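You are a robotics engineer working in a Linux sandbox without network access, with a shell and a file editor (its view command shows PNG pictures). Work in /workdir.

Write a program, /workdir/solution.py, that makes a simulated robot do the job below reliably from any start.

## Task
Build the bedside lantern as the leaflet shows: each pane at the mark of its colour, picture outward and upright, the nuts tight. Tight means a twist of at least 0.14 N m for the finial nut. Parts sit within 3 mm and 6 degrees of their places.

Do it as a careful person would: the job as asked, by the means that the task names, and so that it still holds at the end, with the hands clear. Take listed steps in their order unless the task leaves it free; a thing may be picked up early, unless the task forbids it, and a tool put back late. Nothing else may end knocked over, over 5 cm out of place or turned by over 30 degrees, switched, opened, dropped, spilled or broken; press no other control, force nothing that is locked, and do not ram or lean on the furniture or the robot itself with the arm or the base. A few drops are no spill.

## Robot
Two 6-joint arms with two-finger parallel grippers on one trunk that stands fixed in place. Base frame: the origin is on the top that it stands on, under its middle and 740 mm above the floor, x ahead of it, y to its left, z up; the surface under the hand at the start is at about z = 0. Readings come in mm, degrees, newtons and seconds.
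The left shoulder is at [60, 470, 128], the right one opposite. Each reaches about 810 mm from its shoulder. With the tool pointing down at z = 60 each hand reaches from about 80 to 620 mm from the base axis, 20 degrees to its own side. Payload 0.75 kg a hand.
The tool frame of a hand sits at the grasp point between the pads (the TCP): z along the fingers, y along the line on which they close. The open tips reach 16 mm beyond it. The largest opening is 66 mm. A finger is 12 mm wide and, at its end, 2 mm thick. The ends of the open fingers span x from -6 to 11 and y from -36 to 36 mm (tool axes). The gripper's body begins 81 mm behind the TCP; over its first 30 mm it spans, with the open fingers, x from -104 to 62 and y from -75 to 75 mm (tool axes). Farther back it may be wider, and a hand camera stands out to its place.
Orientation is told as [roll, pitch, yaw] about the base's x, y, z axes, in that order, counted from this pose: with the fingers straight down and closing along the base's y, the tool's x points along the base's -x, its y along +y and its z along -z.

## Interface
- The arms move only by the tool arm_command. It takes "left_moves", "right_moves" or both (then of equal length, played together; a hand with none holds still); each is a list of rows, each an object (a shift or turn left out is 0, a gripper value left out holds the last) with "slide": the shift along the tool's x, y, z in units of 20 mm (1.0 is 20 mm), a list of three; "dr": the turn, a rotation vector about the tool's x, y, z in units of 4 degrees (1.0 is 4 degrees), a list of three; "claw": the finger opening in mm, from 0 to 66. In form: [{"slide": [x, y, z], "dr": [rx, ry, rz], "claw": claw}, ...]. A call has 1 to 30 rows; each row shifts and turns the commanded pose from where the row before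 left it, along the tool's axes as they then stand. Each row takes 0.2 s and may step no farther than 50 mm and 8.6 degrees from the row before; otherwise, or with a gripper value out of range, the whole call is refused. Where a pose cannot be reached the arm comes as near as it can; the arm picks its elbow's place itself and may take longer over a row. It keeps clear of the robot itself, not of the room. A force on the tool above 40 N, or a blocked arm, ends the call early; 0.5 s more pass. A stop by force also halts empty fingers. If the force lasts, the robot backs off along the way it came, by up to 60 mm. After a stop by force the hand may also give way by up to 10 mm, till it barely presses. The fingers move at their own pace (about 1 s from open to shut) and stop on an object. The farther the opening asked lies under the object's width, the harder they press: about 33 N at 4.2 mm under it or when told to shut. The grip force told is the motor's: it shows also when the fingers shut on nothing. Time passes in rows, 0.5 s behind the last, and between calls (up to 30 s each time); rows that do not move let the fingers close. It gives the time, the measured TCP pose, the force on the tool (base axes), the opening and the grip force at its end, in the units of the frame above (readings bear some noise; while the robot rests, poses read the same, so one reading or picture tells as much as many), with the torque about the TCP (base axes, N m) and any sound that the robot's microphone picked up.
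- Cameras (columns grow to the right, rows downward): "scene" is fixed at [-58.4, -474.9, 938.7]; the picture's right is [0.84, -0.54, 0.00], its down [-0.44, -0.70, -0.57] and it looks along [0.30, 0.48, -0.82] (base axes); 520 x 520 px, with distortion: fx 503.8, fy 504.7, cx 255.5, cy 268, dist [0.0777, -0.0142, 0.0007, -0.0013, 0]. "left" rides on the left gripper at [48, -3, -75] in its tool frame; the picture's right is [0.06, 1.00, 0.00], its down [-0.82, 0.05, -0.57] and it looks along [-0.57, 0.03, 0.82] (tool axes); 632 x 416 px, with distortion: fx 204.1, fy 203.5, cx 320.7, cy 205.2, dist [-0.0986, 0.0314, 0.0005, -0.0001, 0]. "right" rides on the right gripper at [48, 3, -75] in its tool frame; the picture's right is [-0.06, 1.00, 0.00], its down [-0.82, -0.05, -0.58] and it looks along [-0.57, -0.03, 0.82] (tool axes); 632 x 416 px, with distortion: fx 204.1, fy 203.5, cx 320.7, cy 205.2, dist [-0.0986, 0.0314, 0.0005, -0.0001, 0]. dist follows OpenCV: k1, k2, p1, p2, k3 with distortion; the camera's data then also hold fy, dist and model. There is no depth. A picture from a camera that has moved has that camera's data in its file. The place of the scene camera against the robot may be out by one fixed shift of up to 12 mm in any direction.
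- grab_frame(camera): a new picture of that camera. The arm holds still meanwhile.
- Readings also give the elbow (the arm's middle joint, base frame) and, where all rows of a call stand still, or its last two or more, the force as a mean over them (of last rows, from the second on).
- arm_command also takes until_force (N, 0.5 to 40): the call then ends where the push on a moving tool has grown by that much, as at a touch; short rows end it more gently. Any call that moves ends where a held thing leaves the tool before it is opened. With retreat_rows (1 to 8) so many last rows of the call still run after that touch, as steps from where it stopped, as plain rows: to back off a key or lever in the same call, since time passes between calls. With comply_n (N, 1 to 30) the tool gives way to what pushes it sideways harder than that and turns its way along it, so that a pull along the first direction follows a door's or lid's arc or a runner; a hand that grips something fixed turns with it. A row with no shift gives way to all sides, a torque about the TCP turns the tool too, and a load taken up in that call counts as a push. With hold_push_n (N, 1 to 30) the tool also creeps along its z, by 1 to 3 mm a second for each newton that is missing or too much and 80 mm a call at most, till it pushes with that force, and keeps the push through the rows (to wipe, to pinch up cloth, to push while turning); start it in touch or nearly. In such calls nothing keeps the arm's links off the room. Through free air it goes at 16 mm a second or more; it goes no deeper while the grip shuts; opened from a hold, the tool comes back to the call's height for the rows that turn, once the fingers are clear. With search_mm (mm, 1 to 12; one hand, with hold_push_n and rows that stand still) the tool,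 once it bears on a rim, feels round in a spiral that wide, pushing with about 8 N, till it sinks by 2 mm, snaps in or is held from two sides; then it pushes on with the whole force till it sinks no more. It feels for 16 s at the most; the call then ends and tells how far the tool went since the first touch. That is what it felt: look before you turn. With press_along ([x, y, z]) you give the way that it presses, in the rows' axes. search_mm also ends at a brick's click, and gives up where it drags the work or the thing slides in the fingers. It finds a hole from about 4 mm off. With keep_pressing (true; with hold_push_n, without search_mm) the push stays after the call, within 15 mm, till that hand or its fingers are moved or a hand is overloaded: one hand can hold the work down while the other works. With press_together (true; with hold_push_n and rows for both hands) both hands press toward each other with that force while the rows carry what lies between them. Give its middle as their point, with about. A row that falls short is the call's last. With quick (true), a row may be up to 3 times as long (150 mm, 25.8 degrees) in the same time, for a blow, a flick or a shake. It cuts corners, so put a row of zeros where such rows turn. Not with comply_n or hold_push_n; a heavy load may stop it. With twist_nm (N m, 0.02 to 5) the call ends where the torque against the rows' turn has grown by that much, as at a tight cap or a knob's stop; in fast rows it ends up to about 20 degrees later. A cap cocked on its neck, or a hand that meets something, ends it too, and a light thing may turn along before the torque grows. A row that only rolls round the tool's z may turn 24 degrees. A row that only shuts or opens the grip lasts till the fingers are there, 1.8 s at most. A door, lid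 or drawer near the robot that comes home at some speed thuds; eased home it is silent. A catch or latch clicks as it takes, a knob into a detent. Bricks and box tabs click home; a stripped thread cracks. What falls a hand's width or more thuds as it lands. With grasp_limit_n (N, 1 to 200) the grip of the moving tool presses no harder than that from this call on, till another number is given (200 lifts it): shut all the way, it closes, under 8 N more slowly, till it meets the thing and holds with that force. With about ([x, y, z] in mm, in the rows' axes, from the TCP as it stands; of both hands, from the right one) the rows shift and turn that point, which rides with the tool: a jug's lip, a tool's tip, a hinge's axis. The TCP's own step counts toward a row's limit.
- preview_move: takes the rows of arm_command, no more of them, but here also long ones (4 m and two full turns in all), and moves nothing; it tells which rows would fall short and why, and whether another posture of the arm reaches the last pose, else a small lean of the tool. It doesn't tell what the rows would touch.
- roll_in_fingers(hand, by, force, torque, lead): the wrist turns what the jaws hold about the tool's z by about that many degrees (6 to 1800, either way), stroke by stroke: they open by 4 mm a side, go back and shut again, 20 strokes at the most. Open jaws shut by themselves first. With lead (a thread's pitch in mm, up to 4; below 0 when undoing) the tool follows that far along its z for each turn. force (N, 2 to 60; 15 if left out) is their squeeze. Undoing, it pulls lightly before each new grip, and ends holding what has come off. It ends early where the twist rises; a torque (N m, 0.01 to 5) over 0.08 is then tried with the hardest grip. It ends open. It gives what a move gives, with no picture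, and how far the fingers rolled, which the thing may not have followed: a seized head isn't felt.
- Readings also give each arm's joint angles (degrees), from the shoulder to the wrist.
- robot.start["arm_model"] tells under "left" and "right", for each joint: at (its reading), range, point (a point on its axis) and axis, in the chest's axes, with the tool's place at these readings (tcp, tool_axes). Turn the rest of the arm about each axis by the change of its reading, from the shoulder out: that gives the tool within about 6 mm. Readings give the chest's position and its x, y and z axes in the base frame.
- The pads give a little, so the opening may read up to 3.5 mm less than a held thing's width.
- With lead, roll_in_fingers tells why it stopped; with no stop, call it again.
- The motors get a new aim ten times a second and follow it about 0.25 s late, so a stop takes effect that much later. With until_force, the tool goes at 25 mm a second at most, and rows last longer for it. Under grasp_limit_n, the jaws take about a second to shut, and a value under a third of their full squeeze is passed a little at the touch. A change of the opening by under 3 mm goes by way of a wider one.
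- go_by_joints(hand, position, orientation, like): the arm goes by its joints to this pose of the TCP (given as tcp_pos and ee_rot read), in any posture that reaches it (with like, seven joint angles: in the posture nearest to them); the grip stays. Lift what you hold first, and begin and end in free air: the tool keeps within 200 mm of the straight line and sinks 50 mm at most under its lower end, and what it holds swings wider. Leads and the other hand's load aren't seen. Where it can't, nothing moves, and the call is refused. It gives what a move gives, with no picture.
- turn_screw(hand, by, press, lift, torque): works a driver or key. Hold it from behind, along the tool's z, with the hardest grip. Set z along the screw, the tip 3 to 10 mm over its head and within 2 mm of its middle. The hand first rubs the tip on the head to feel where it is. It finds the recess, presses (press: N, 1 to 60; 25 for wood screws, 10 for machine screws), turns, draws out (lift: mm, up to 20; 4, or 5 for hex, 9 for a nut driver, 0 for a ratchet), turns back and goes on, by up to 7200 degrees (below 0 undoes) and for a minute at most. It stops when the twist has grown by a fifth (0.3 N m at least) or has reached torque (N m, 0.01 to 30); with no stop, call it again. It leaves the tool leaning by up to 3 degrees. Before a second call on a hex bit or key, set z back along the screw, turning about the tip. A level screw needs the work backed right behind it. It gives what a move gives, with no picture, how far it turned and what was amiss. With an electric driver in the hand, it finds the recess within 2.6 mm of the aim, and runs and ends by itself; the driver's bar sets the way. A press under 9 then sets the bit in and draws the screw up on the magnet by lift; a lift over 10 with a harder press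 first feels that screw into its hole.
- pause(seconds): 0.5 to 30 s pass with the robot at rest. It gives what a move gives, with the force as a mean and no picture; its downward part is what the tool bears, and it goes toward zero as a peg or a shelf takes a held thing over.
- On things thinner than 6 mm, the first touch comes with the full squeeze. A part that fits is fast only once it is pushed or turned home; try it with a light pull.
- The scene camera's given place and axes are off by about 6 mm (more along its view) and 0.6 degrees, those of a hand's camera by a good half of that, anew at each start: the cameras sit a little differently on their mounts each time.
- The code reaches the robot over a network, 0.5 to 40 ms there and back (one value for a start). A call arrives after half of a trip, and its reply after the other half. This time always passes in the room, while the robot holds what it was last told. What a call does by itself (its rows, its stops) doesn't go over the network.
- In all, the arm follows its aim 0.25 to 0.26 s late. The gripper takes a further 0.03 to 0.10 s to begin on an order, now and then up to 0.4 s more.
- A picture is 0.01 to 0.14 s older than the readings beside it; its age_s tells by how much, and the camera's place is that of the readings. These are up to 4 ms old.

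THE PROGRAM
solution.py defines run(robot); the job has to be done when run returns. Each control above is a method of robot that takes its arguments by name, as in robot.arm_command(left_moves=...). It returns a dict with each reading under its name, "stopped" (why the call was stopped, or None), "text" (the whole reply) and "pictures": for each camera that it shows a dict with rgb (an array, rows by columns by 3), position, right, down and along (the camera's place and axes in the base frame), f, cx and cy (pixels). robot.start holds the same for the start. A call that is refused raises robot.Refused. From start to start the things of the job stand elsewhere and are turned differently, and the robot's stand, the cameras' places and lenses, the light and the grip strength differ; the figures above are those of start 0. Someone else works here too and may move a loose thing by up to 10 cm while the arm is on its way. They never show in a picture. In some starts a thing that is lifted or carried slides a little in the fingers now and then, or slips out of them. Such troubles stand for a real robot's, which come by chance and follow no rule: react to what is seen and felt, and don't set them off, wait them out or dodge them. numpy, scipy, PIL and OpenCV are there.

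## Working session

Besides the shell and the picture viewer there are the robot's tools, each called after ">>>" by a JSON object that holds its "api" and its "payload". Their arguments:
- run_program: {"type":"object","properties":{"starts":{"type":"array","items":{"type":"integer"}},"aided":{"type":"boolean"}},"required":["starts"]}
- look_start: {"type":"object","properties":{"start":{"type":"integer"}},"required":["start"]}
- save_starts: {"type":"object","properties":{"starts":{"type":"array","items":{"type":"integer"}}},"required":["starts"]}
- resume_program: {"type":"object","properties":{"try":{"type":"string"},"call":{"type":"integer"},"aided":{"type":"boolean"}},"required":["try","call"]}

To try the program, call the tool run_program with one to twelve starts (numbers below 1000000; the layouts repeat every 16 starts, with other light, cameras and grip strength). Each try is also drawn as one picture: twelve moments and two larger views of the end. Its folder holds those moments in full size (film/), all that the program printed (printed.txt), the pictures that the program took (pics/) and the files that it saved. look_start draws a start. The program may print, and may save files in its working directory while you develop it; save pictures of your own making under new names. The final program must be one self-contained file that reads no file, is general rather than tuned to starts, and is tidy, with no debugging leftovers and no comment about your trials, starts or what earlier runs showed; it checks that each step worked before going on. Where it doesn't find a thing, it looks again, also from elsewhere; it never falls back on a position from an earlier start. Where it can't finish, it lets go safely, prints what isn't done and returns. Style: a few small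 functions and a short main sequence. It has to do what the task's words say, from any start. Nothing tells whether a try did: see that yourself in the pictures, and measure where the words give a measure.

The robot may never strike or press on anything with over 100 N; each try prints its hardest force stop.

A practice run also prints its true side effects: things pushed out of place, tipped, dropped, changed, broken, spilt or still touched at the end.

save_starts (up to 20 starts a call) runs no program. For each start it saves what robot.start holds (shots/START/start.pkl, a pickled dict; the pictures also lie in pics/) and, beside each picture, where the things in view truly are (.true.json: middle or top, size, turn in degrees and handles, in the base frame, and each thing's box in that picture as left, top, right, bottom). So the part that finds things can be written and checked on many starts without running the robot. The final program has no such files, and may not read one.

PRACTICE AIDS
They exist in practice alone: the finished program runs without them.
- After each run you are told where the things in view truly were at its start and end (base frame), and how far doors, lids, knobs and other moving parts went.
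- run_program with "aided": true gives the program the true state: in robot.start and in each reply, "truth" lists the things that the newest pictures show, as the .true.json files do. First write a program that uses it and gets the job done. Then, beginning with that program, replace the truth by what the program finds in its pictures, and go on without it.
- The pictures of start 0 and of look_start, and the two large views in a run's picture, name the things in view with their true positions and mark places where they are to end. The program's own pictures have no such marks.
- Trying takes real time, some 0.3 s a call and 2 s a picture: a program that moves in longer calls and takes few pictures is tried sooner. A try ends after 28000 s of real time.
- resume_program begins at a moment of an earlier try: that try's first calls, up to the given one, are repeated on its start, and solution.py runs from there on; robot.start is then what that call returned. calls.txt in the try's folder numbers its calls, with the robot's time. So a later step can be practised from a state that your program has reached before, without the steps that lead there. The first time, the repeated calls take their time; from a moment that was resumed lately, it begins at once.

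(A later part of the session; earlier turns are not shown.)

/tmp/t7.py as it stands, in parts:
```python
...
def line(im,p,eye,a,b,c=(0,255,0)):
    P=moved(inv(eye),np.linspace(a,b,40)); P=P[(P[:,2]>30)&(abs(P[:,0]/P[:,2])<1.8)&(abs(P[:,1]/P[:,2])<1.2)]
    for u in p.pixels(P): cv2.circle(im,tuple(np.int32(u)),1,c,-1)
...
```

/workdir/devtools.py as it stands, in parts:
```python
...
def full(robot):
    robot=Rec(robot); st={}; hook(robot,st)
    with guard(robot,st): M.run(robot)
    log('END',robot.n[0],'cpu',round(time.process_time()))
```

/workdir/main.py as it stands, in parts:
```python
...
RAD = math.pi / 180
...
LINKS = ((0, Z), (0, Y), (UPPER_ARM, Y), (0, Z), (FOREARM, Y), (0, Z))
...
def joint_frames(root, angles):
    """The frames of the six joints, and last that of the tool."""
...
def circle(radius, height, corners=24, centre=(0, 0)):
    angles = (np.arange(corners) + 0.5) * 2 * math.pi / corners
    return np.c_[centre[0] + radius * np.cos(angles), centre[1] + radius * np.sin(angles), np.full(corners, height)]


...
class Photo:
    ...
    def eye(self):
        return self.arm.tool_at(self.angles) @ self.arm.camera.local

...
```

```bash
cd /workdir/runs/037_start0; grep -v ' look' log.txt | cut -c1-190 | head -150
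```

```text
3   go_by_joints right None clock 2.9
5   go_by_joints left None clock 6.8
50 STOCK base[274 26 9] post[226 190 9] post[227 256 9] post[227 322 9] post[227 388 9] yellow pane[327 220 9] green pane[327 355 10] blue pane[449 220 10] red pane[447 354 9] top frame[411 
saved s00 at call 50
56 INSPECT candle True [123.5 -88.8 1.3] tilt 0 true[123 -88 29]y-31.0t0 d[-0 1 -1]
56 PLAN candle [124 -89 1] right lean -0.0 effort [0, 12] to [274 27 27] last 1.4 s
68   carry 6 -> 0.4 [-0.5 -3.3 -5.7 -0.7 0.2 0.0] F [1 2 -3] gap 36.4 
69   carry 35 -> 32.2 [-2.0 -1.6 -2.9 -1.1 0.3 -0.2] F [1 0 -5] gap 36.4 
70 CHECK_HOLD r t 102.2 gap 36.4 [124.8 -89.1 59.6] [-0.1 0.1 -2.5 0.4 -0.1 -1.2] true[121 -89 61]y-31.0t1 d[-1 0 -1]
70 PICK r t 102.2 gap 36.4 [124.8 -89.1 59.6] [-0.1 0.1 -2.5 0.4 -0.1 -1.2] true[121 -89 61]y-31.0t1 d[-1 0 -1]
75 CHECK_HOLD r t 109.2 gap 36.4 [275.7 24.3 82.0] [-0.1 0.2 -2.5 0.3 -0.2 -2.5] true[272 26 84]y-45.0t1 d[-1 1 -1]
76 WATCH l t 113.2 gap 66.1 [150.2 155.6 139.5]
79   carry 26 -> 24.8 [-0.7 -0.5 -1.2 -0.4 0.2 0.3] F [3 7 2] gap 36.4 
80   carry 18 -> 18.2 [0.2 1.1 0.2 0.2 -0.1 -0.1] F [3 8 1] gap 36.4 
83   carry 12 -> 13.9 [0.1 0.9 1.9 0.3 -0.1 0.0] F [3 6 1] gap 36.4 
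84   carry 8 -> 10.1 [-0.1 -0.2 2.1 0.2 -0.1 -0.3] F [2 4 1] gap 36.4 
87   carry 6 -> 9.6 [0.2 0.7 3.6 0.5 -0.1 -0.3] F [0 1 2] gap 36.4 
92   carry 3 -> 4.0 [0.2 -0.2 1.0 0.1 -0.0 0.0] F [-5 -11 -1] gap 36.4 
93   carry 2 -> 4.0 [0.3 0.6 2.0 0.3 -0.1 0.1] F [-1 -2 4] gap 36.4 
94   carry 0 -> 1.3 [0.4 1.5 1.3 0.4 -0.1 0.3] F [-2 -6 2] gap 36.4 
95   carry -2 -> 1.2 [0.4 1.6 3.2 0.4 -0.1 0.2] F [-2 -6 7] gap 36.4 
96 CHECK_HOLD r t 123.8 gap 36.4 [278.1 27.0 54.1] [0.2 0.2 -3.0 0.1 0.2 -2.5] true[274 28 56]y-47.0t0 d[-1 0 -1]
98 SET_DOWN r t 123.8 gap 36.4 [278.0 26.9 54.0] [0.2 0.2 -3.1 0.1 0.3 -2.5] true[274 28 56]y-47.0t0 d[-1 0 -1]
SITE [275.0 27.0 8.7] from [275.0 27.0 8.7 -0.3 -0.0 -12.3]
98 SLIDE_BASE r t 123.8 gap 36.4 [278.0 26.9 54.0] [0.2 0.2 -3.1 0.1 0.3 -2.5] true[274 28 56]y-47.0t0 d[-1 0 -1]
101 RELEASE r t 128.6 gap 54.4 [276.7 23.7 105.7] [0.0 0.0 18.0 0.0 0.0 0.0] true[274 28 56]y-47.0t0 d[-1 1 0]
101 DONE candle t 113.2 cpu 17 base [275.0 27.0 8.7 -0.3 -0.0 -12.3]
saved s01 at call 101
101 PLAN post [226 190 9] left lean -30.0 effort [2, 106] to [317 -38 27] last 0.7 s
111   carry 6 -> 0.1 [-0.1 1.0 -5.9 0.2 0.0 -0.0] F [1 -2 -4] gap 21.1 
112   carry 35 -> 31.5 [-2.3 5.1 -3.5 1.3 0.3 -0.3] F [-0 -0 -5] gap 21.2 
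113 CHECK_HOLD l t 144.7 gap 21.2 [222.9 193.5 136.3] [0.3 0.2 -0.4 0.9 -0.2 -0.0] true[223 194 101]y-90.0t1 d[-2 -0 0]
113 PICK l t 144.7 gap 21.2 [222.9 193.5 136.3] [0.3 0.2 -0.4 0.9 -0.2 -0.0] true[223 194 101]y-90.0t1 d[-2 -0 0]
115 CHECK_HOLD l t 150.6 gap 21.1 [317.6 -34.1 282.5] [0.2 0.1 -0.0 1.0 -0.0 0.2] true[315 -35 247]y168.0t2 d[-1 1 1]
116 WATCH r t 156.0 gap 66.1 [444.6 -162.2 269.8]
119   carry 158 -> 146.6 [1.5 3.2 -11.4 -0.5 0.8 0.2] F [10 -14 6] gap 21.1 
120   carry 150 -> 149.3 [-0.8 1.2 -0.7 0.1 0.3 -0.0] F [9 -14 6] gap 21.1 
123   carry 144 -> 144.4 [-0.3 -0.4 0.4 0.3 -0.1 -0.3] F [10 -14 6] gap 21.1 
124   carry 140 -> 139.3 [0.1 -0.4 -0.7 0.2 -0.1 -0.1] F [8 -14 7] gap 21.1 
127   carry 138 -> 139.0 [0.9 -1.1 1.0 0.0 -0.3 -0.1] F [7 -11 4] gap 21.1 
131   carry 134 -> 137.2 [1.0 2.5 3.2 0.6 -0.4 0.1] F [7 -10 6] gap 21.1 
132   carry 134 -> 136.1 [-1.0 1.7 2.1 0.3 0.1 0.1] F [-2 2 -2] gap 21.1 
133   carry 130 -> 128.0 [-0.2 0.1 -2.0 -0.1 0.3 0.3] F [6 -7 3] gap 21.1 
134   carry 106 -> 104.5 [-0.5 -0.5 -1.5 -0.2 0.2 -0.1] F [8 -11 5] gap 21.1 
135   carry 81 -> 79.4 [-0.7 -0.4 -1.6 -0.4 0.3 0.2] F [9 -11 3] gap 21.1 
136   carry 56 -> 57.2 [0.2 0.4 1.2 0.2 -0.2 -0.0] F [6 -10 1] gap 21.1 
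137   carry 31 -> 36.4 [0.8 1.0 5.4 0.6 -0.6 -0.2] F [2 -5 1] gap 21.1 
138   carry 31 -> 36.3 [0.8 0.2 5.3 0.3 -0.6 0.4] F [-1 1 -1] gap 21.1 
139 CHECK_HOLD l t 171.0 gap 21.1 [316.7 -34.8 159.8] [0.1 0.1 0.1 0.7 0.2 -0.1] true[315 -37 124]y169.0t1 d[-1 1 0]
142   carry 45 -> 43.1 [-2.3 -0.7 -1.9 0.2 0.3 0.0] F [-5 6 -5] gap 21.1 
143   carry 70 -> 69.5 [-0.6 -0.4 -0.5 -0.2 0.1 -0.5] F [-6 10 -4] gap 21.1 
144   carry 95 -> 93.5 [-0.2 0.8 -1.5 -0.1 0.2 0.3] F [-5 10 -5] gap 21.1 
145   carry 120 -> 122.4 [-0.1 -0.6 2.4 0.0 -0.1 -0.2] F [-6 9 -7] gap 21.1 
146   carry 145 -> 145.4 [0.7 -0.6 0.4 0.0 -0.0 0.1] F [-8 11 -7] gap 21.1 
147   carry 171 -> 170.1 [1.4 -0.1 -0.9 0.0 -0.0 -0.1] F [-8 11 -7] gap 21.1 
148 CHECK_HOLD l t 179.0 gap 21.1 [316.5 -35.5 293.2] [0.1 0.2 0.0 0.5 0.1 -0.3] true[315 -37 257]y168.0t0 d[-1 1 -0]
151   carry 158 -> 146.0 [1.5 -0.1 -12.0 -0.9 1.0 -0.0] F [10 -15 7] gap 21.1 
152   carry 150 -> 150.4 [0.2 1.0 0.4 0.2 -0.2 -0.0] F [9 -14 6] gap 21.1 
155   carry 144 -> 143.8 [-0.6 0.1 -0.2 -0.1 -0.0 -0.1] F [10 -14 6] gap 21.1 
156   carry 140 -> 140.6 [-0.6 0.8 0.6 -0.1 -0.0 0.1] F [9 -13 5] gap 21.1 
159   carry 138 -> 138.1 [-1.1 0.7 0.1 -0.1 -0.0 0.3] F [8 -13 6] gap 21.1 
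165   carry 134 -> 132.6 [0.4 0.4 -1.4 0.1 -0.0 0.2] F [9 -12 5] gap 21.1 
166   carry 130 -> 129.4 [-0.5 0.1 -0.6 0.0 -0.0 0.2] F [10 -13 5] gap 21.1 
167   carry 106 -> 106.6 [0.2 1.0 0.6 -0.1 0.3 -0.2] F [8 -13 3] gap 21.1 
168   carry 81 -> 83.4 [-0.0 1.0 2.4 0.1 0.0 -0.1] F [8 -12 3] gap 21.1 
169   carry 56 -> 55.0 [0.0 -0.3 -1.0 -0.0 -0.2 0.0] F [8 -12 2] gap 21.1 
170   carry 31 -> 36.0 [0.9 0.4 5.0 0.4 -0.6 0.1] F [5 -9 3] gap 21.1 
171   carry 31 -> 35.4 [0.8 0.4 4.4 0.4 -0.6 0.1] F [-1 2 1] gap 21.1 
172 CHECK_HOLD l t 195.2 gap 21.1 [316.8 -33.4 158.8] [0.0 0.1 0.1 0.5 0.3 -0.2] true[316 -36 123]y168.0t1 d[-1 1 0]
175   carry 45 -> 41.9 [-2.8 -0.7 -3.1 0.1 0.4 -0.2] F [-4 5 -5] gap 21.1 
176   carry 70 -> 72.3 [-0.8 -0.6 2.3 -0.2 0.2 -0.2] F [-7 9 -4] gap 21.1 
177   carry 95 -> 91.7 [-0.7 -0.3 -3.3 -0.3 0.2 0.4] F [-4 8 -5] gap 21.1 
178   carry 120 -> 124.9 [-0.4 0.1 4.9 0.4 -0.2 -0.1] F [-6 11 -6] gap 21.1 
179   carry 145 -> 144.4 [0.2 -0.5 -0.6 0.3 -0.4 -0.1] F [-7 11 -7] gap 21.1 
180   carry 171 -> 171.4 [0.5 0.0 0.4 -0.0 0.1 0.1] F [-8 12 -8] gap 21.1 
181 CHECK_HOLD l t 203.0 gap 21.1 [316.9 -33.4 294.6] [0.1 0.1 0.0 0.4 0.1 -0.3] true[316 -36 259]y169.0t1 d[-1 0 1]
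184   carry 158 -> 145.5 [1.6 0.5 -12.5 -1.0 1.0 0.1] F [1 -2 -2] gap 21.1 
185   carry 150 -> 150.3 [0.4 -0.1 0.3 0.1 0.2 -0.4] F [9 -13 6] gap 21.1 
188   carry 144 -> 144.2 [-0.0 0.2 0.2 -0.2 0.1 0.1] F [8 -14 6] gap 21.1 
189   carry 140 -> 139.8 [0.1 0.5 -0.2 -0.0 -0.2 0.2] F [9 -13 6] gap 21.1 
192   carry 138 -> 137.8 [-1.2 -0.5 -0.2 -0.2 -0.2 0.2] F [9 -13 6] gap 21.1 
198   carry 134 -> 132.8 [-0.5 -0.3 -1.2 -0.0 -0.1 0.3] F [10 -13 5] gap 21.1 
199   carry 130 -> 132.7 [-0.9 -0.6 2.7 0.3 0.2 -0.2] F [-1 1 -4] gap 21.1 
200   carry 130 -> 133.6 [-0.1 -0.6 3.6 0.1 -0.2 -0.2] F [4 -6 4] gap 21.1 
201   carry 130 -> 129.5 [0.3 -0.5 -0.5 0.0 -0.2 -0.3] F [4 -8 2] gap 21.1 
202   carry 106 -> 101.1 [0.3 0.8 -4.9 -0.5 0.6 0.4] F [8 -12 4] gap 21.1 
203   carry 81 -> 81.5 [-0.6 0.5 0.5 0.3 0.1 -0.1] F [8 -12 3] gap 21.1 
204   carry 56 -> 57.8 [0.2 0.4 1.8 0.5 -0.2 -0.1] F [6 -10 3] gap 21.1 
205   carry 31 -> 44.9 [1.2 0.7 13.9 0.6 -0.8 0.1] F [2 -0 4] gap 21.1 
206 CHECK_HOLD l t 220.2 gap 21.1 [316.9 -31.8 168.0] [0.0 0.1 0.1 0.2 0.4 -0.4] true[316 -34 132]y169.0t1 d[-1 1 0]
209   carry 45 -> 42.4 [0.4 0.0 -2.6 0.1 -0.3 0.2] F [-5 5 -2] gap 21.1 
210   carry 70 -> 63.8 [-1.3 -0.4 -6.2 -0.2 0.2 -0.4] F [-4 7 -6] gap 21.1 
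211   carry 95 -> 94.4 [-1.6 -0.4 -0.6 -0.2 0.2 -0.1] F [-5 7 -5] gap 21.1 
212   carry 120 -> 122.8 [-1.4 0.9 2.8 0.2 -0.1 0.5] F [-6 9 -7] gap 21.1 
213   carry 145 -> 145.6 [-0.1 -1.2 0.6 0.2 -0.1 -0.0] F [-7 10 -7] gap 21.1 
214   carry 171 -> 171.0 [0.8 -0.9 0.0 -0.2 0.3 -0.3] F [-8 12 -8] gap 21.1 
215 CHECK_HOLD l t 228.0 gap 21.1 [315.7 -32.1 294.3] [0.2 0.1 -0.0 0.2 0.2 -0.2] true[314 -34 258]y168.0t0 d[-1 1 -0]
218   carry 158 -> 145.5 [1.8 1.0 -12.5 -1.0 0.7 0.4] F [9 -14 6] gap 21.1 
219   carry 150 -> 150.3 [-0.2 -0.0 0.3 0.2 -0.0 -0.1] F [10 -13 6] gap 21.1 
222   carry 144 -> 143.9 [-0.7 0.6 -0.1 0.1 0.0 0.0] F [9 -14 6] gap 21.1 
223   carry 140 -> 138.3 [-1.1 0.6 -1.7 0.1 0.0 0.0] F [9 -14 5] gap 21.1 
226   carry 138 -> 139.2 [0.0 -0.4 1.2 -0.0 -0.2 -0.1] F [7 -10 3] gap 21.1 
227   carry 134 -> 136.3 [0.8 1.1 2.3 -0.0 -0.3 0.3] F [8 -11 5] gap 21.1 
228   carry 130 -> 128.0 [0.1 -0.2 -2.0 -0.0 0.3 0.1] F [8 -12 5] gap 21.1 
229   carry 106 -> 106.2 [0.4 -0.2 0.2 -0.2 0.3 -0.3] F [9 -13 4] gap 21.1 
230   carry 81 -> 82.8 [-0.0 -0.1 1.8 0.2 -0.3 0.2] F [7 -12 3] gap 21.1 
231   carry 56 -> 60.6 [0.6 -0.1 4.6 0.3 -0.6 -0.0] F [5 -8 2] gap 21.1 
232   carry 56 -> 60.5 [0.6 0.1 4.5 0.4 -0.6 -0.2] F [1 -2 -1] gap 21.1 
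233 CHECK_HOLD l t 239.5 gap 21.1 [316.6 -30.3 183.9] [0.1 0.1 0.1 0.1 0.2 -0.5] true[316 -33 148]y169.0t1 d[-0 1 0]
236   carry 70 -> 67.6 [-2.7 0.1 -2.4 0.4 0.2 0.0] F [-4 6 -5] gap 21.1 
237   carry 95 -> 95.0 [-0.5 0.5 -0.0 -0.2 0.3 0.1] F [-7 10 -6] gap 21.1 
238   carry 120 -> 120.5 [-1.1 0.5 0.5 -0.1 -0.0 -0.0] F [-7 9 -6] gap 21.1 
239   carry 145 -> 146.4 [0.1 -1.4 1.4 0.0 -0.0 0.1] F [-8 11 -8] gap 21.1 
240   carry 171 -> 171.1 [1.0 -0.7 0.1 0.0 -0.0 -0.2] F [-8 11 -8] gap 21.1 
241 CHECK_HOLD l t 246.7 gap 21.1 [316.1 -31.3 294.4] [0.3 -0.0 -0.2 0.4 0.0 0.3] true[315 -34 258]y168.0t0 d[-1 0 -0]
241 MISHAP in set_down the post does not go in
244 CHECK_HOLD l t 253.6 gap 21.1 [223.8 193.3 139.6] [0.4 0.1 -0.1 0.1 0.2 -0.3] true[224 194 103]y-89.0t0 d[-2 0 -0]
245   carry 22 -> 21.5 [-0.3 -0.8 -0.5 0.2 0.2 -0.2] F [-0 -1 3] gap 21.1 
246   carry 14 -> 13.9 [0.3 -0.1 -0.1 -0.4 -0.1 -0.1] F [-0 -2 3] gap 21.1 
247   carry 8 -> 7.4 [-0.1 0.5 -0.6 0.2 -0.0 0.2] F [-0 -0 3] gap 21.1 
248   carry 4 -> 4.3 [-0.5 -1.0 0.3 -0.0 0.1 -0.2] F [0 0 4] gap 21.1 
249   carry 2 -> 2.4 [-0.5 -1.1 0.4 -0.2 0.1 -0.1] F [-1 -2 4] gap 21.1 
252   carry -2 -> 0.6 [0.0 0.3 2.6 0.2 -0.2 0.0] F [-0 -1 6] gap 21.1 
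253 CHECK_HOLD l t 260.6 gap 21.1 [224.8 189.7 105.2] [0.5 0.0 -0.3 0.1 0.1 -0.2] true[225 191 69]y-90.0t0 d[-2 1 -0]
253 SET_DOWN l t 260.6 gap 21.1 [224.8 189.7 105.2] [0.5 0.0 -0.3 0.1 0.1 -0.2] true[225 191 69]y-90.0t0 d[-2 1 -0]
256 RELEASE l t 265.4 gap 38.2 [224.6 193.9 157.7] [-120.2 140.0 8.3 -0.0 0.2 0.0] true[225 191 69]y-90.0t0 d[-2 1 1]
256 BACK_OFF l t 265.4 gap 38.2 [224.6 193.9 157.7] [-120.2 140.0 8.3 -0.0 0.2 0.0] true[225 191 69]y-90.0t0 d[-2 1 1]
262 INSPECT base True [274.8 31.6 9.2] tilt 0 true[274 32 86]y-101.0t0 d[-1 0 -0]
268 INSPECT post True [227.3 190.4 9.2] tilt 0 true[226 191 69]y-90.0t0 d[-1 1 -0]
268 PLAN post [227 190 9] left lean -20.0 effort [1, 8] to [210 -12 27] STOP 0.7 s
280   carry 6 -> 0.3 [-1.6 -1.1 -5.7 -0.3 0.4 -0.1] F [-0 -0 -4] gap 21.1 
281   carry 35 -> 30.1 [-2.6 -4.4 -4.9 -1.0 0.6 -0.4] F [0 -0 -4] gap 21.1 
282 CHECK_HOLD l t 304.8 gap 21.1 [223.3 191.6 135.5] [0.9 -0.1 -0.7 -0.5 -1.7 0.2] true[222 192 99]y-90.0t1 d[-1 1 -1]
282 PICK l t 304.8 gap 21.1 [223.3 191.6 135.5] [0.9 -0.1 -0.7 -0.5 -1.7 0.2] true[222 192 99]y-90.0t1 d[-1 1 -1]
284 CHECK_HOLD l t 308.6 gap 21.1 [212.2 -12.8 280.5] [0.9 -0.1 -0.7 -0.5 -1.6 0.1] true[211 -11 244]y-100.0t2 d[-1 0 -1]
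285 WATCH r t 314.4 gap 66.1 [342.6 -134.5 266.2]
288   carry 158 -> 155.3 [-0.6 1.1 -2.7 0.0 0.4 0.0] F [5 -12 5] gap 21.1 
289   carry 150 -> 149.8 [1.1 0.2 -0.2 0.1 -0.2 -0.2] F [6 -13 6] gap 21.1 
292   carry 144 -> 145.3 [1.6 -0.3 1.3 0.0 -0.3 -0.1] F [5 -13 6] gap 21.1 
293   carry 140 -> 140.8 [-0.9 -1.6 0.8 -0.2 0.1 -0.0] F [5 -11 5] gap 21.1 
296   carry 138 -> 137.2 [0.4 -1.3 -0.8 -0.1 -0.1 -0.1] F [5 -13 5] gap 21.1 
302   carry 134 -> 135.5 [-0.2 -0.0 1.5 0.2 0.0 -0.1] F [5 -12 5] gap 21.1 
303   carry 130 -> 133.9 [0.0 -0.8 3.9 -0.2 -0.2 -0.0] F [3 -10 4] gap 21.1 
304   carry 130 -> 130.1 [0.7 -0.2 0.1 -0.2 -0.2 0.1] F [4 -10 5] gap 21.1 
305   carry 106 -> 101.4 [0.0 0.0 -4.6 -0.3 0.2 0.3] F [5 -13 3] gap 21.1 
306   carry 81 -> 80.9 [-0.5 0.1 -0.1 -0.1 0.0 -0.1] F [5 -12 3] gap 21.1 
307   carry 56 -> 57.2 [-0.0 -0.4 1.2 0.3 -0.0 0.2] F [4 -10 2] gap 21.1 
308   carry 31 -> 38.5 [1.2 0.4 7.5 0.7 -0.7 -0.4] F [2 -4 2] gap 21.1 
309   carry 31 -> 35.5 [0.5 -0.3 4.5 0.4 -0.5 -0.2] F [0 0 2] gap 21.1 
310 CHECK_HOLD l t 330.9 gap 21.1 [209.1 -11.7 159.0] [0.9 -0.1 -0.8 -0.6 -1.6 -0.1] true[209 -12 123]y-101.0t1 d[-0 -0 -0]
```

View /workdir/runs/037_start0/film.png

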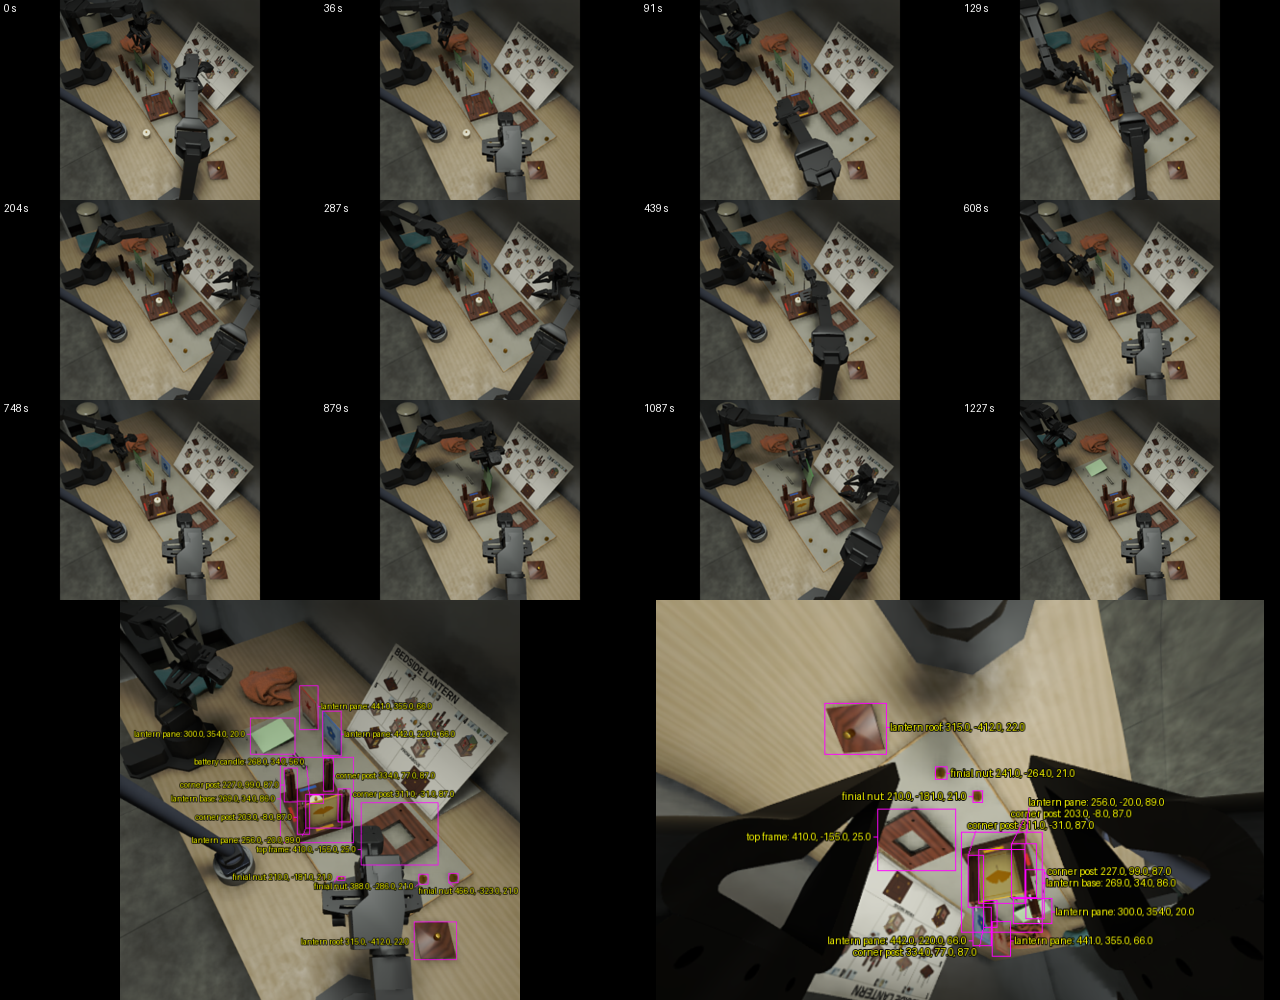

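```bash
cd /workdir/runs/037_start0; awk '$1>=147 && $1<=180' joints.txt | cut -c1-230
```

```text
147 l 4 179.0 d [0.14 3.83 -11.92 0.02 7.71 -2.60] lead [0.10 -0.58 -0.65 -0.33 -0.04 0.03] q [-56 46 20 -19 93 40] p [316.5 -35.3 293.2] F [-8 11 -7] M [-0.20 -0.05 0.05] gap 21.1 33.2
151 l 3 180.7 d [0.17 -2.82 7.45 -0.05 -4.26 1.66] lead [0.25 -2.14 -0.02 -0.37 -0.41 0.19] q [-56 44 27 -19 89 42] p [317.7 -36.4 269.1] F [10 -15 7] M [0.17 0.18 -0.08] gap 21.1 33.3
152 l 1 181.4 d [0.16 -2.35 3.60 -0.16 -2.35 0.98] lead [0.16 -1.94 -0.36 -0.28 -0.02 -0.03] q [-56 42 31 -19 86 43] p [317.6 -33.1 273.6] F [9 -14 6] M [0.20 0.02 -0.01] gap 21.1 33.1
155 l 2 182.6 d [-0.05 -0.47 2.00 0.09 -1.20 0.36] lead [0.09 -2.09 -0.16 -0.14 -0.25 -0.20] q [-56 41 32 -19 85 44] p [317.5 -32.6 266.8] F [10 -14 6] M [0.19 0.09 -0.02] gap 21.1 33.0
156 l 1 183.3 d [-0.11 -0.35 1.33 0.10 -1.04 0.15] lead [-0.04 -2.24 0.22 -0.08 -0.52 -0.13] q [-56 41 33 -19 84 44] p [318.1 -32.8 263.7] F [9 -13 5] M [0.19 0.08 -0.08] gap 21.1 32.9
159 l 1 184.3 d [-0.14 -0.41 1.28 0.07 -0.85 0.27] lead [-0.16 -2.17 0.18 -0.06 -0.51 0.06] q [-56 41 35 -19 83 44] p [317.8 -32.2 261.1] F [8 -13 6] M [0.19 0.10 -0.03] gap 21.1 33.2
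160 l 1 185.0 d [0.00 -0.00 -0.00 -0.24 -0.05 0.01] lead [-0.03 -2.00 -0.19 -0.20 -0.33 -0.06] q [-56 41 35 -19 83 44] p [316.2 -32.7 260.9] F [8 -11 5] M [0.14 0.10 -0.05] gap 21.1 33.6
161 l 1 185.8 d [-0.00 -0.00 0.00 0.10 -0.13 0.01] lead [-0.02 -2.00 -0.15 -0.10 -0.49 -0.03] q [-56 41 35 -19 83 44] p [316.1 -32.7 261.1] F [2 -3 -1] M [-0.04 -0.01 0.03] gap 21.1 32.6
162 l 1 186.5 d [-0.00 -0.00 0.00 0.12 -0.14 0.01] lead [-0.02 -2.02 -0.05 0.01 -0.71 0.01] q [-56 41 35 -19 83 44] p [316.1 -32.7 261.4] F [2 -4 -1] M [-0.07 0.00 -0.02] gap 21.1 32.8
163 l 1 187.2 d [-0.00 -0.00 0.00 0.12 -0.14 0.01] lead [0.02 -1.96 -0.11 -0.10 -0.77 0.08] q [-56 41 35 -19 83 44] p [316.4 -32.5 261.5] F [-1 2 -5] M [-0.04 0.04 0.03] gap 21.1 33.0
164 l 1 188.0 d [0.00 -0.00 0.00 -0.02 -0.12 0.01] lead [0.06 -1.94 -0.08 -0.18 -0.46 0.07] q [-56 41 35 -19 83 44] p [317.1 -33.7 262.3] F [6 -7 3] M [0.27 0.04 -0.04] gap 21.1 33.2
165 l 1 188.7 d [0.08 0.09 0.78 -0.24 -0.18 0.44] lead [0.12 -1.78 -0.63 -0.31 0.09 0.15] q [-56 40 36 -19 82 44] p [317.0 -33.6 255.6] F [9 -12 5] M [0.09 -0.01 -0.01] gap 21.1 33.2
166 l 1 189.5 d [0.07 -0.12 0.69 -0.19 -0.36 0.43] lead [0.10 -1.53 -1.19 -0.35 0.46 0.20] q [-56 40 37 -19 81 45] p [317.0 -32.7 252.4] F [10 -13 5] M [0.15 0.03 -0.04] gap 21.1 33.0
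167 l 3 190.6 d [-0.04 -0.88 5.98 -0.44 -4.68 2.00] lead [0.06 -2.25 0.22 -0.46 -0.55 0.33] q [-56 40 42 -20 78 46] p [318.0 -34.3 229.6] F [8 -13 3] M [0.23 0.04 -0.02] gap 21.1 33.5
168 l 4 192.0 d [-0.05 -1.20 6.98 -0.66 -5.76 2.06] lead [0.01 -2.37 0.85 -0.55 -1.00 0.34] q [-56 39 48 -20 72 48] p [317.7 -33.6 206.4] F [8 -12 3] M [0.24 0.08 -0.07] gap 21.1 33.2
169 l 4 193.3 d [-0.06 -0.04 5.29 -0.78 -4.85 1.90] lead [-0.02 -2.21 0.35 -0.34 -0.59 0.15] q [-56 39 54 -21 67 51] p [316.7 -33.2 178.0] F [8 -12 2] M [0.18 0.05 -0.08] gap 21.1 32.8
170 l 3 194.4 d [-0.05 0.68 3.44 -0.61 -3.71 1.71] lead [-0.05 -1.50 -0.07 -0.12 -0.15 -0.01] q [-56 39 58 -22 63 52] p [316.6 -33.4 159.0] F [5 -9 3] M [0.30 0.06 -0.08] gap 21.1 32.9
171 l 1 195.2 d [-0.02 0.71 -0.42 0.23 0.45 -0.16] lead [-0.08 -0.79 -0.61 0.13 0.41 -0.22] q [-56 39 58 -22 63 52] p [316.6 -33.3 158.4] F [-1 2 1] M [-0.12 -0.07 0.04] gap 21.1 32.7
175 l 2 196.7 d [0.01 0.16 -2.19 0.59 2.43 -1.19] lead [-0.11 -0.61 -1.29 -0.09 0.56 -0.52] q [-56 39 57 -21 65 52] p [316.5 -31.1 165.0] F [-4 5 -5] M [-0.31 -0.14 0.03] gap 21.1 33.1
176 l 4 198.0 d [0.01 -0.08 -5.11 0.51 4.55 -2.21] lead [-0.15 -0.71 -0.63 -0.13 -0.27 -0.40] q [-56 39 51 -21 71 49] p [316.7 -32.6 195.4] F [-7 9 -4] M [-0.15 -0.06 0.05] gap 21.1 33.0
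177 l 3 199.2 d [-0.03 0.10 -4.44 0.59 3.72 -1.79] lead [-0.18 -0.74 -1.16 -0.14 0.07 -0.13] q [-56 39 47 -20 74 47] p [317.1 -32.7 214.8] F [-4 8 -5] M [-0.07 -0.09 0.05] gap 21.1 33.0
178 l 4 200.5 d [-0.01 0.79 -6.69 0.48 5.33 -1.71] lead [-0.15 -0.41 -0.80 -0.30 -0.22 -0.09] q [-56 39 40 -20 80 45] p [316.4 -32.2 248.0] F [-6 11 -6] M [-0.20 -0.10 0.05] gap 21.1 32.6
179 l 3 201.7 d [0.05 2.04 -7.41 0.17 5.37 -2.13] lead [-0.14 0.46 -2.53 -0.16 0.98 -0.66] q [-56 40 34 -19 84 44] p [315.8 -32.2 267.4] F [-7 11 -7] M [-0.11 -0.18 0.06] gap 21.1 33.0
180 l 4 203.0 d [0.03 4.45 -13.23 0.25 8.63 -3.34] lead [-0.07 0.14 -1.86 -0.25 0.66 -0.33] q [-56 45 20 -19 93 40] p [316.7 -33.3 294.4] F [-8 12 -8] M [-0.19 -0.05 0.04] gap 21.1 33.4
```

```bash
cd /workdir; cat > tools/jt.py <<'E'
import re,numpy as np,cv2,sys
def read(f):
    R=[];last={}
    for l in open(f):
        w=l.split(); v=[np.array(x.split(),float) for x in re.findall(r'\[([-\d. ]+)\]',l)[:6]]
        r=dict(n=int(w[0]),arm=w[1],rows=int(w[2]),d=v[0],lead=v[1],q=v[2],p=v[3],F=v[4],M=v[5],gap=float(l.split('gap ')[1].split()[0]),grip=float(l.split('gap ')[1].split()[1]))
        r['lead0']=last.get(w[1],v[1]); r['dq']=r['d']-r['lead']+r['lead0']; last[w[1]]=v[1]; R.append(r)
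    return R
def scatter(series,xr,yr,title,W=600,H=380):
    im=np.full((H,W,3),255,np.uint8); P=lambda x,y:(int((x-xr[0])/(xr[1]-xr[0])*W),int(H-(y-yr[0])/(yr[1]-yr[0])*H))
    for y in np.linspace(*yr,9): cv2.line(im,P(xr[0],y),P(xr[1],y),(220,220,220)); cv2.putText(im,'%.2f'%y,P(xr[0],y),0,.35,(0,0,0))
    for x in np.linspace(*xr,7): cv2.line(im,P(x,yr[0]),P(x,yr[1]),(220,220,220)); cv2.putText(im,'%.1f'%x,P(x,yr[0]),0,.35,(0,0,0))
    for pts,c in series:
        for x,y in pts: cv2.circle(im,P(x,y),2,c,-1)
    cv2.putText(im,title,(60,14),0,.5,(0,0,0)); return im
E
cat > /tmp/j.py <<'E'
import sys; sys.path[:0]=['/workdir/tools']
from jt import *
rows=[]
for f,arm in (('037_start0','l'),('037_start3','l'),('037_start0','r')):
    R=[r for r in read(f'/workdir/runs/{f}/joints.txt') if r['arm']==arm and r['rows']<=8]
    s=lambda a:np.sin(np.radians(a)); ims=[]
    g2=lambda r:s(r['q'][1])+.75*s(r['q'][1]+r['q'][2]); g3=lambda r:s(r['q'][1]+r['q'][2])+.2*s(r['q'][1]+r['q'][2]+r['q'][4])
    for j,g,xr,yr in((1,g2,(0,1.8),(-3,1)),(2,g3,(0.3,1.2),(-3,1)),(4,lambda r:s(r['q'][1]+r['q'][2]+r['q'][4]),(-.9,.9),(-1,1))):
        ims.append(scatter([([(g(r),r['lead'][j]) for r in R if r['dq'][j]*sg>.3 and (r['grip']>5)==h],c) for sg,h,c in((1,False,(0,0,255)),(-1,False,(255,0,0)),(1,True,(150,150,255)),(-1,True,(255,200,120)))],xr,yr,f'{f} {arm} j{j+1}'))
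    rows.append(np.hstack(ims))
cv2.imwrite('/tmp/s.png',np.vstack(rows))
E
python3 /tmp/j.py
```

```text
(no output)
```

View /tmp/s.png

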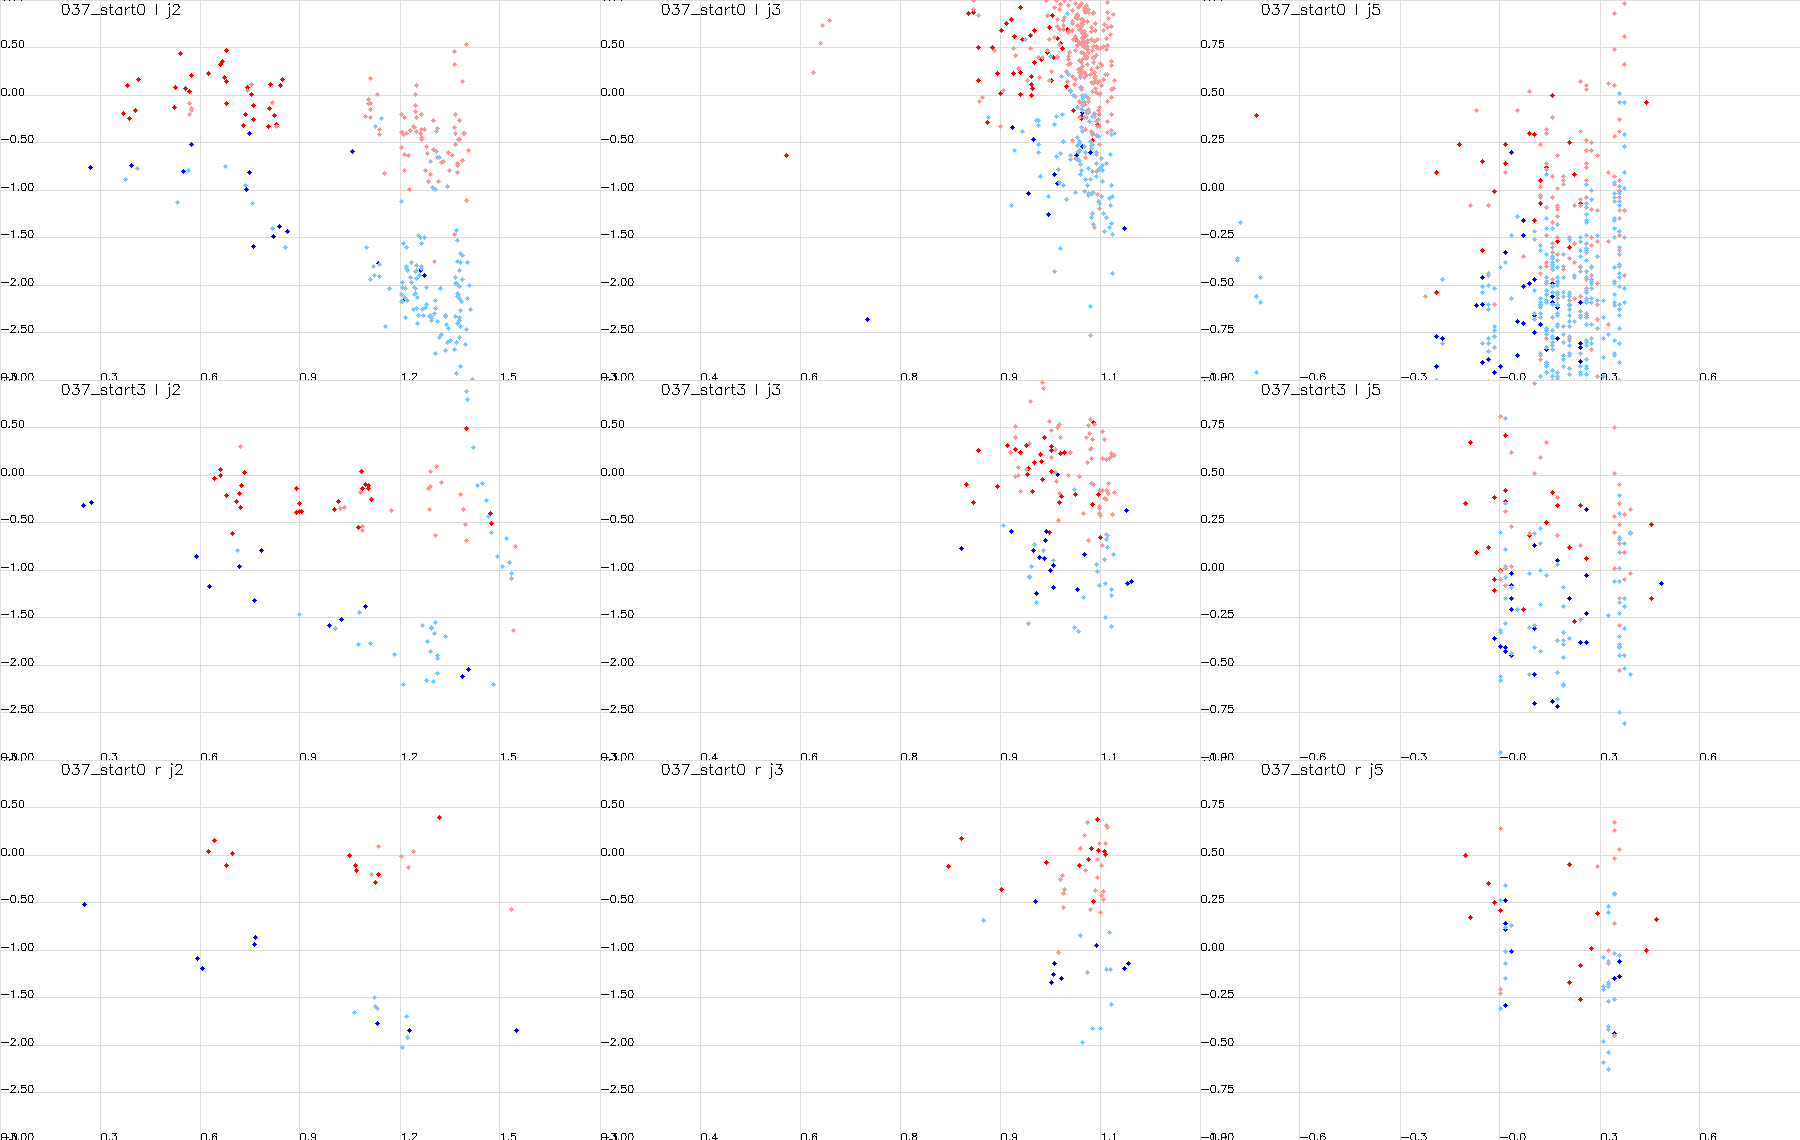

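```bash
cd /workdir; cat > /tmp/j.py <<'E'
import sys; sys.path[:0]=['/workdir/tools','/workdir']
from jt import *
from main import *
from scipy.optimize import least_squares
np.set_printoptions(suppress=True,precision=2,linewidth=160)
s=lambda a:np.sin(np.radians(a))
def J(q):
    F=joint_frames(np.eye(4),q); return np.array([np.cross(f[:3,:3]@ax,F[-1][:3,3]-f[:3,3])*RAD for f,(_,ax) in zip(F,LINKS)]).T
for f,arm in (('037_start0','l'),('037_start3','l'),('037_start0','r'),('037_start3','r')):
    R=[r for r in read(f'/workdir/runs/{f}/joints.txt') if r['arm']==arm]
    for r in R: r['J']=J(r['q']); r['g']=s(r['q'][1])+.75*s(r['q'][1]+r['q'][2])
    def pred(w,sag):
        t=np.zeros(6); out=[]; k=0; g0=0
        for r in R:
            W=np.maximum(np.array([w[0],w[1]*r['g']+.1,w[2],w[3],w[4],w[5]]),.01); t1=np.clip(t+2*r['d']/W,-1,1)
            k=0 if r['rows']>7 else k+1
            if k>2 and abs(r['d']).max()>0: out.append(((r['lead']-r['lead0']),(t1-t)*W/2-np.eye(6)[1]*sag*(r['g']-g0),r['J']))
            t=t1; g0=r['g']
        return out
    res=lambda x:np.concatenate([np.r_[j@(a-b),.5*(a-b)] for a,b,j in pred(x,x[6])])
    x=least_squares(res,[.3,1.1,1.1,.3,.3,.3,.8],loss='soft_l1').x; P=pred(x,x[6])
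    e0=np.array([j@a for a,b,j in P]); e1=np.array([j@(a-b) for a,b,j in P])
    print(f,arm,len(P),x,'\n  none',np.percentile(abs(e0),[50,90,98],axis=0).T.ravel(),'\n  model',np.percentile(abs(e1),[50,90,98],axis=0).T.ravel())
E
OMP_NUM_THREADS=1 python3 /tmp/j.py
```

```text
037_start0 l 601 [0.21 1.24 1.17 0.18 0.76 0.51 1.43] 
  none [ 0.5   1.57  3.57  0.51  1.99  3.68  1.4   7.49 12.16] 
  model [0.41 1.21 3.63 0.42 1.32 3.   0.8  3.03 8.06]
037_start3 l 182 [0.36 1.01 0.91 0.43 0.32 0.18 1.47] 
  none [0.71 4.02 9.47 0.71 2.3  4.27 1.38 6.51 9.81] 
  model [0.46 2.94 9.3  0.45 1.49 2.42 0.8  3.   6.4 ]
037_start0 r 64 [0.15 1.18 1.04 0.22 0.35 0.16 1.08] 
  none [ 0.49  1.46  2.88  0.83  2.21  3.44  1.87  6.78 11.48] 
  model [0.3  1.15 1.8  0.65 1.58 2.32 0.86 2.12 2.99]
037_start3 r 37 [0.17 1.26 1.12 0.15 0.68 0.14 0.47] 
  none [ 0.37  1.4   2.6   0.46  1.84  3.74  0.9   8.04 10.56] 
  model [0.36 1.4  2.14 0.45 0.88 1.15 0.37 1.52 2.45]
```

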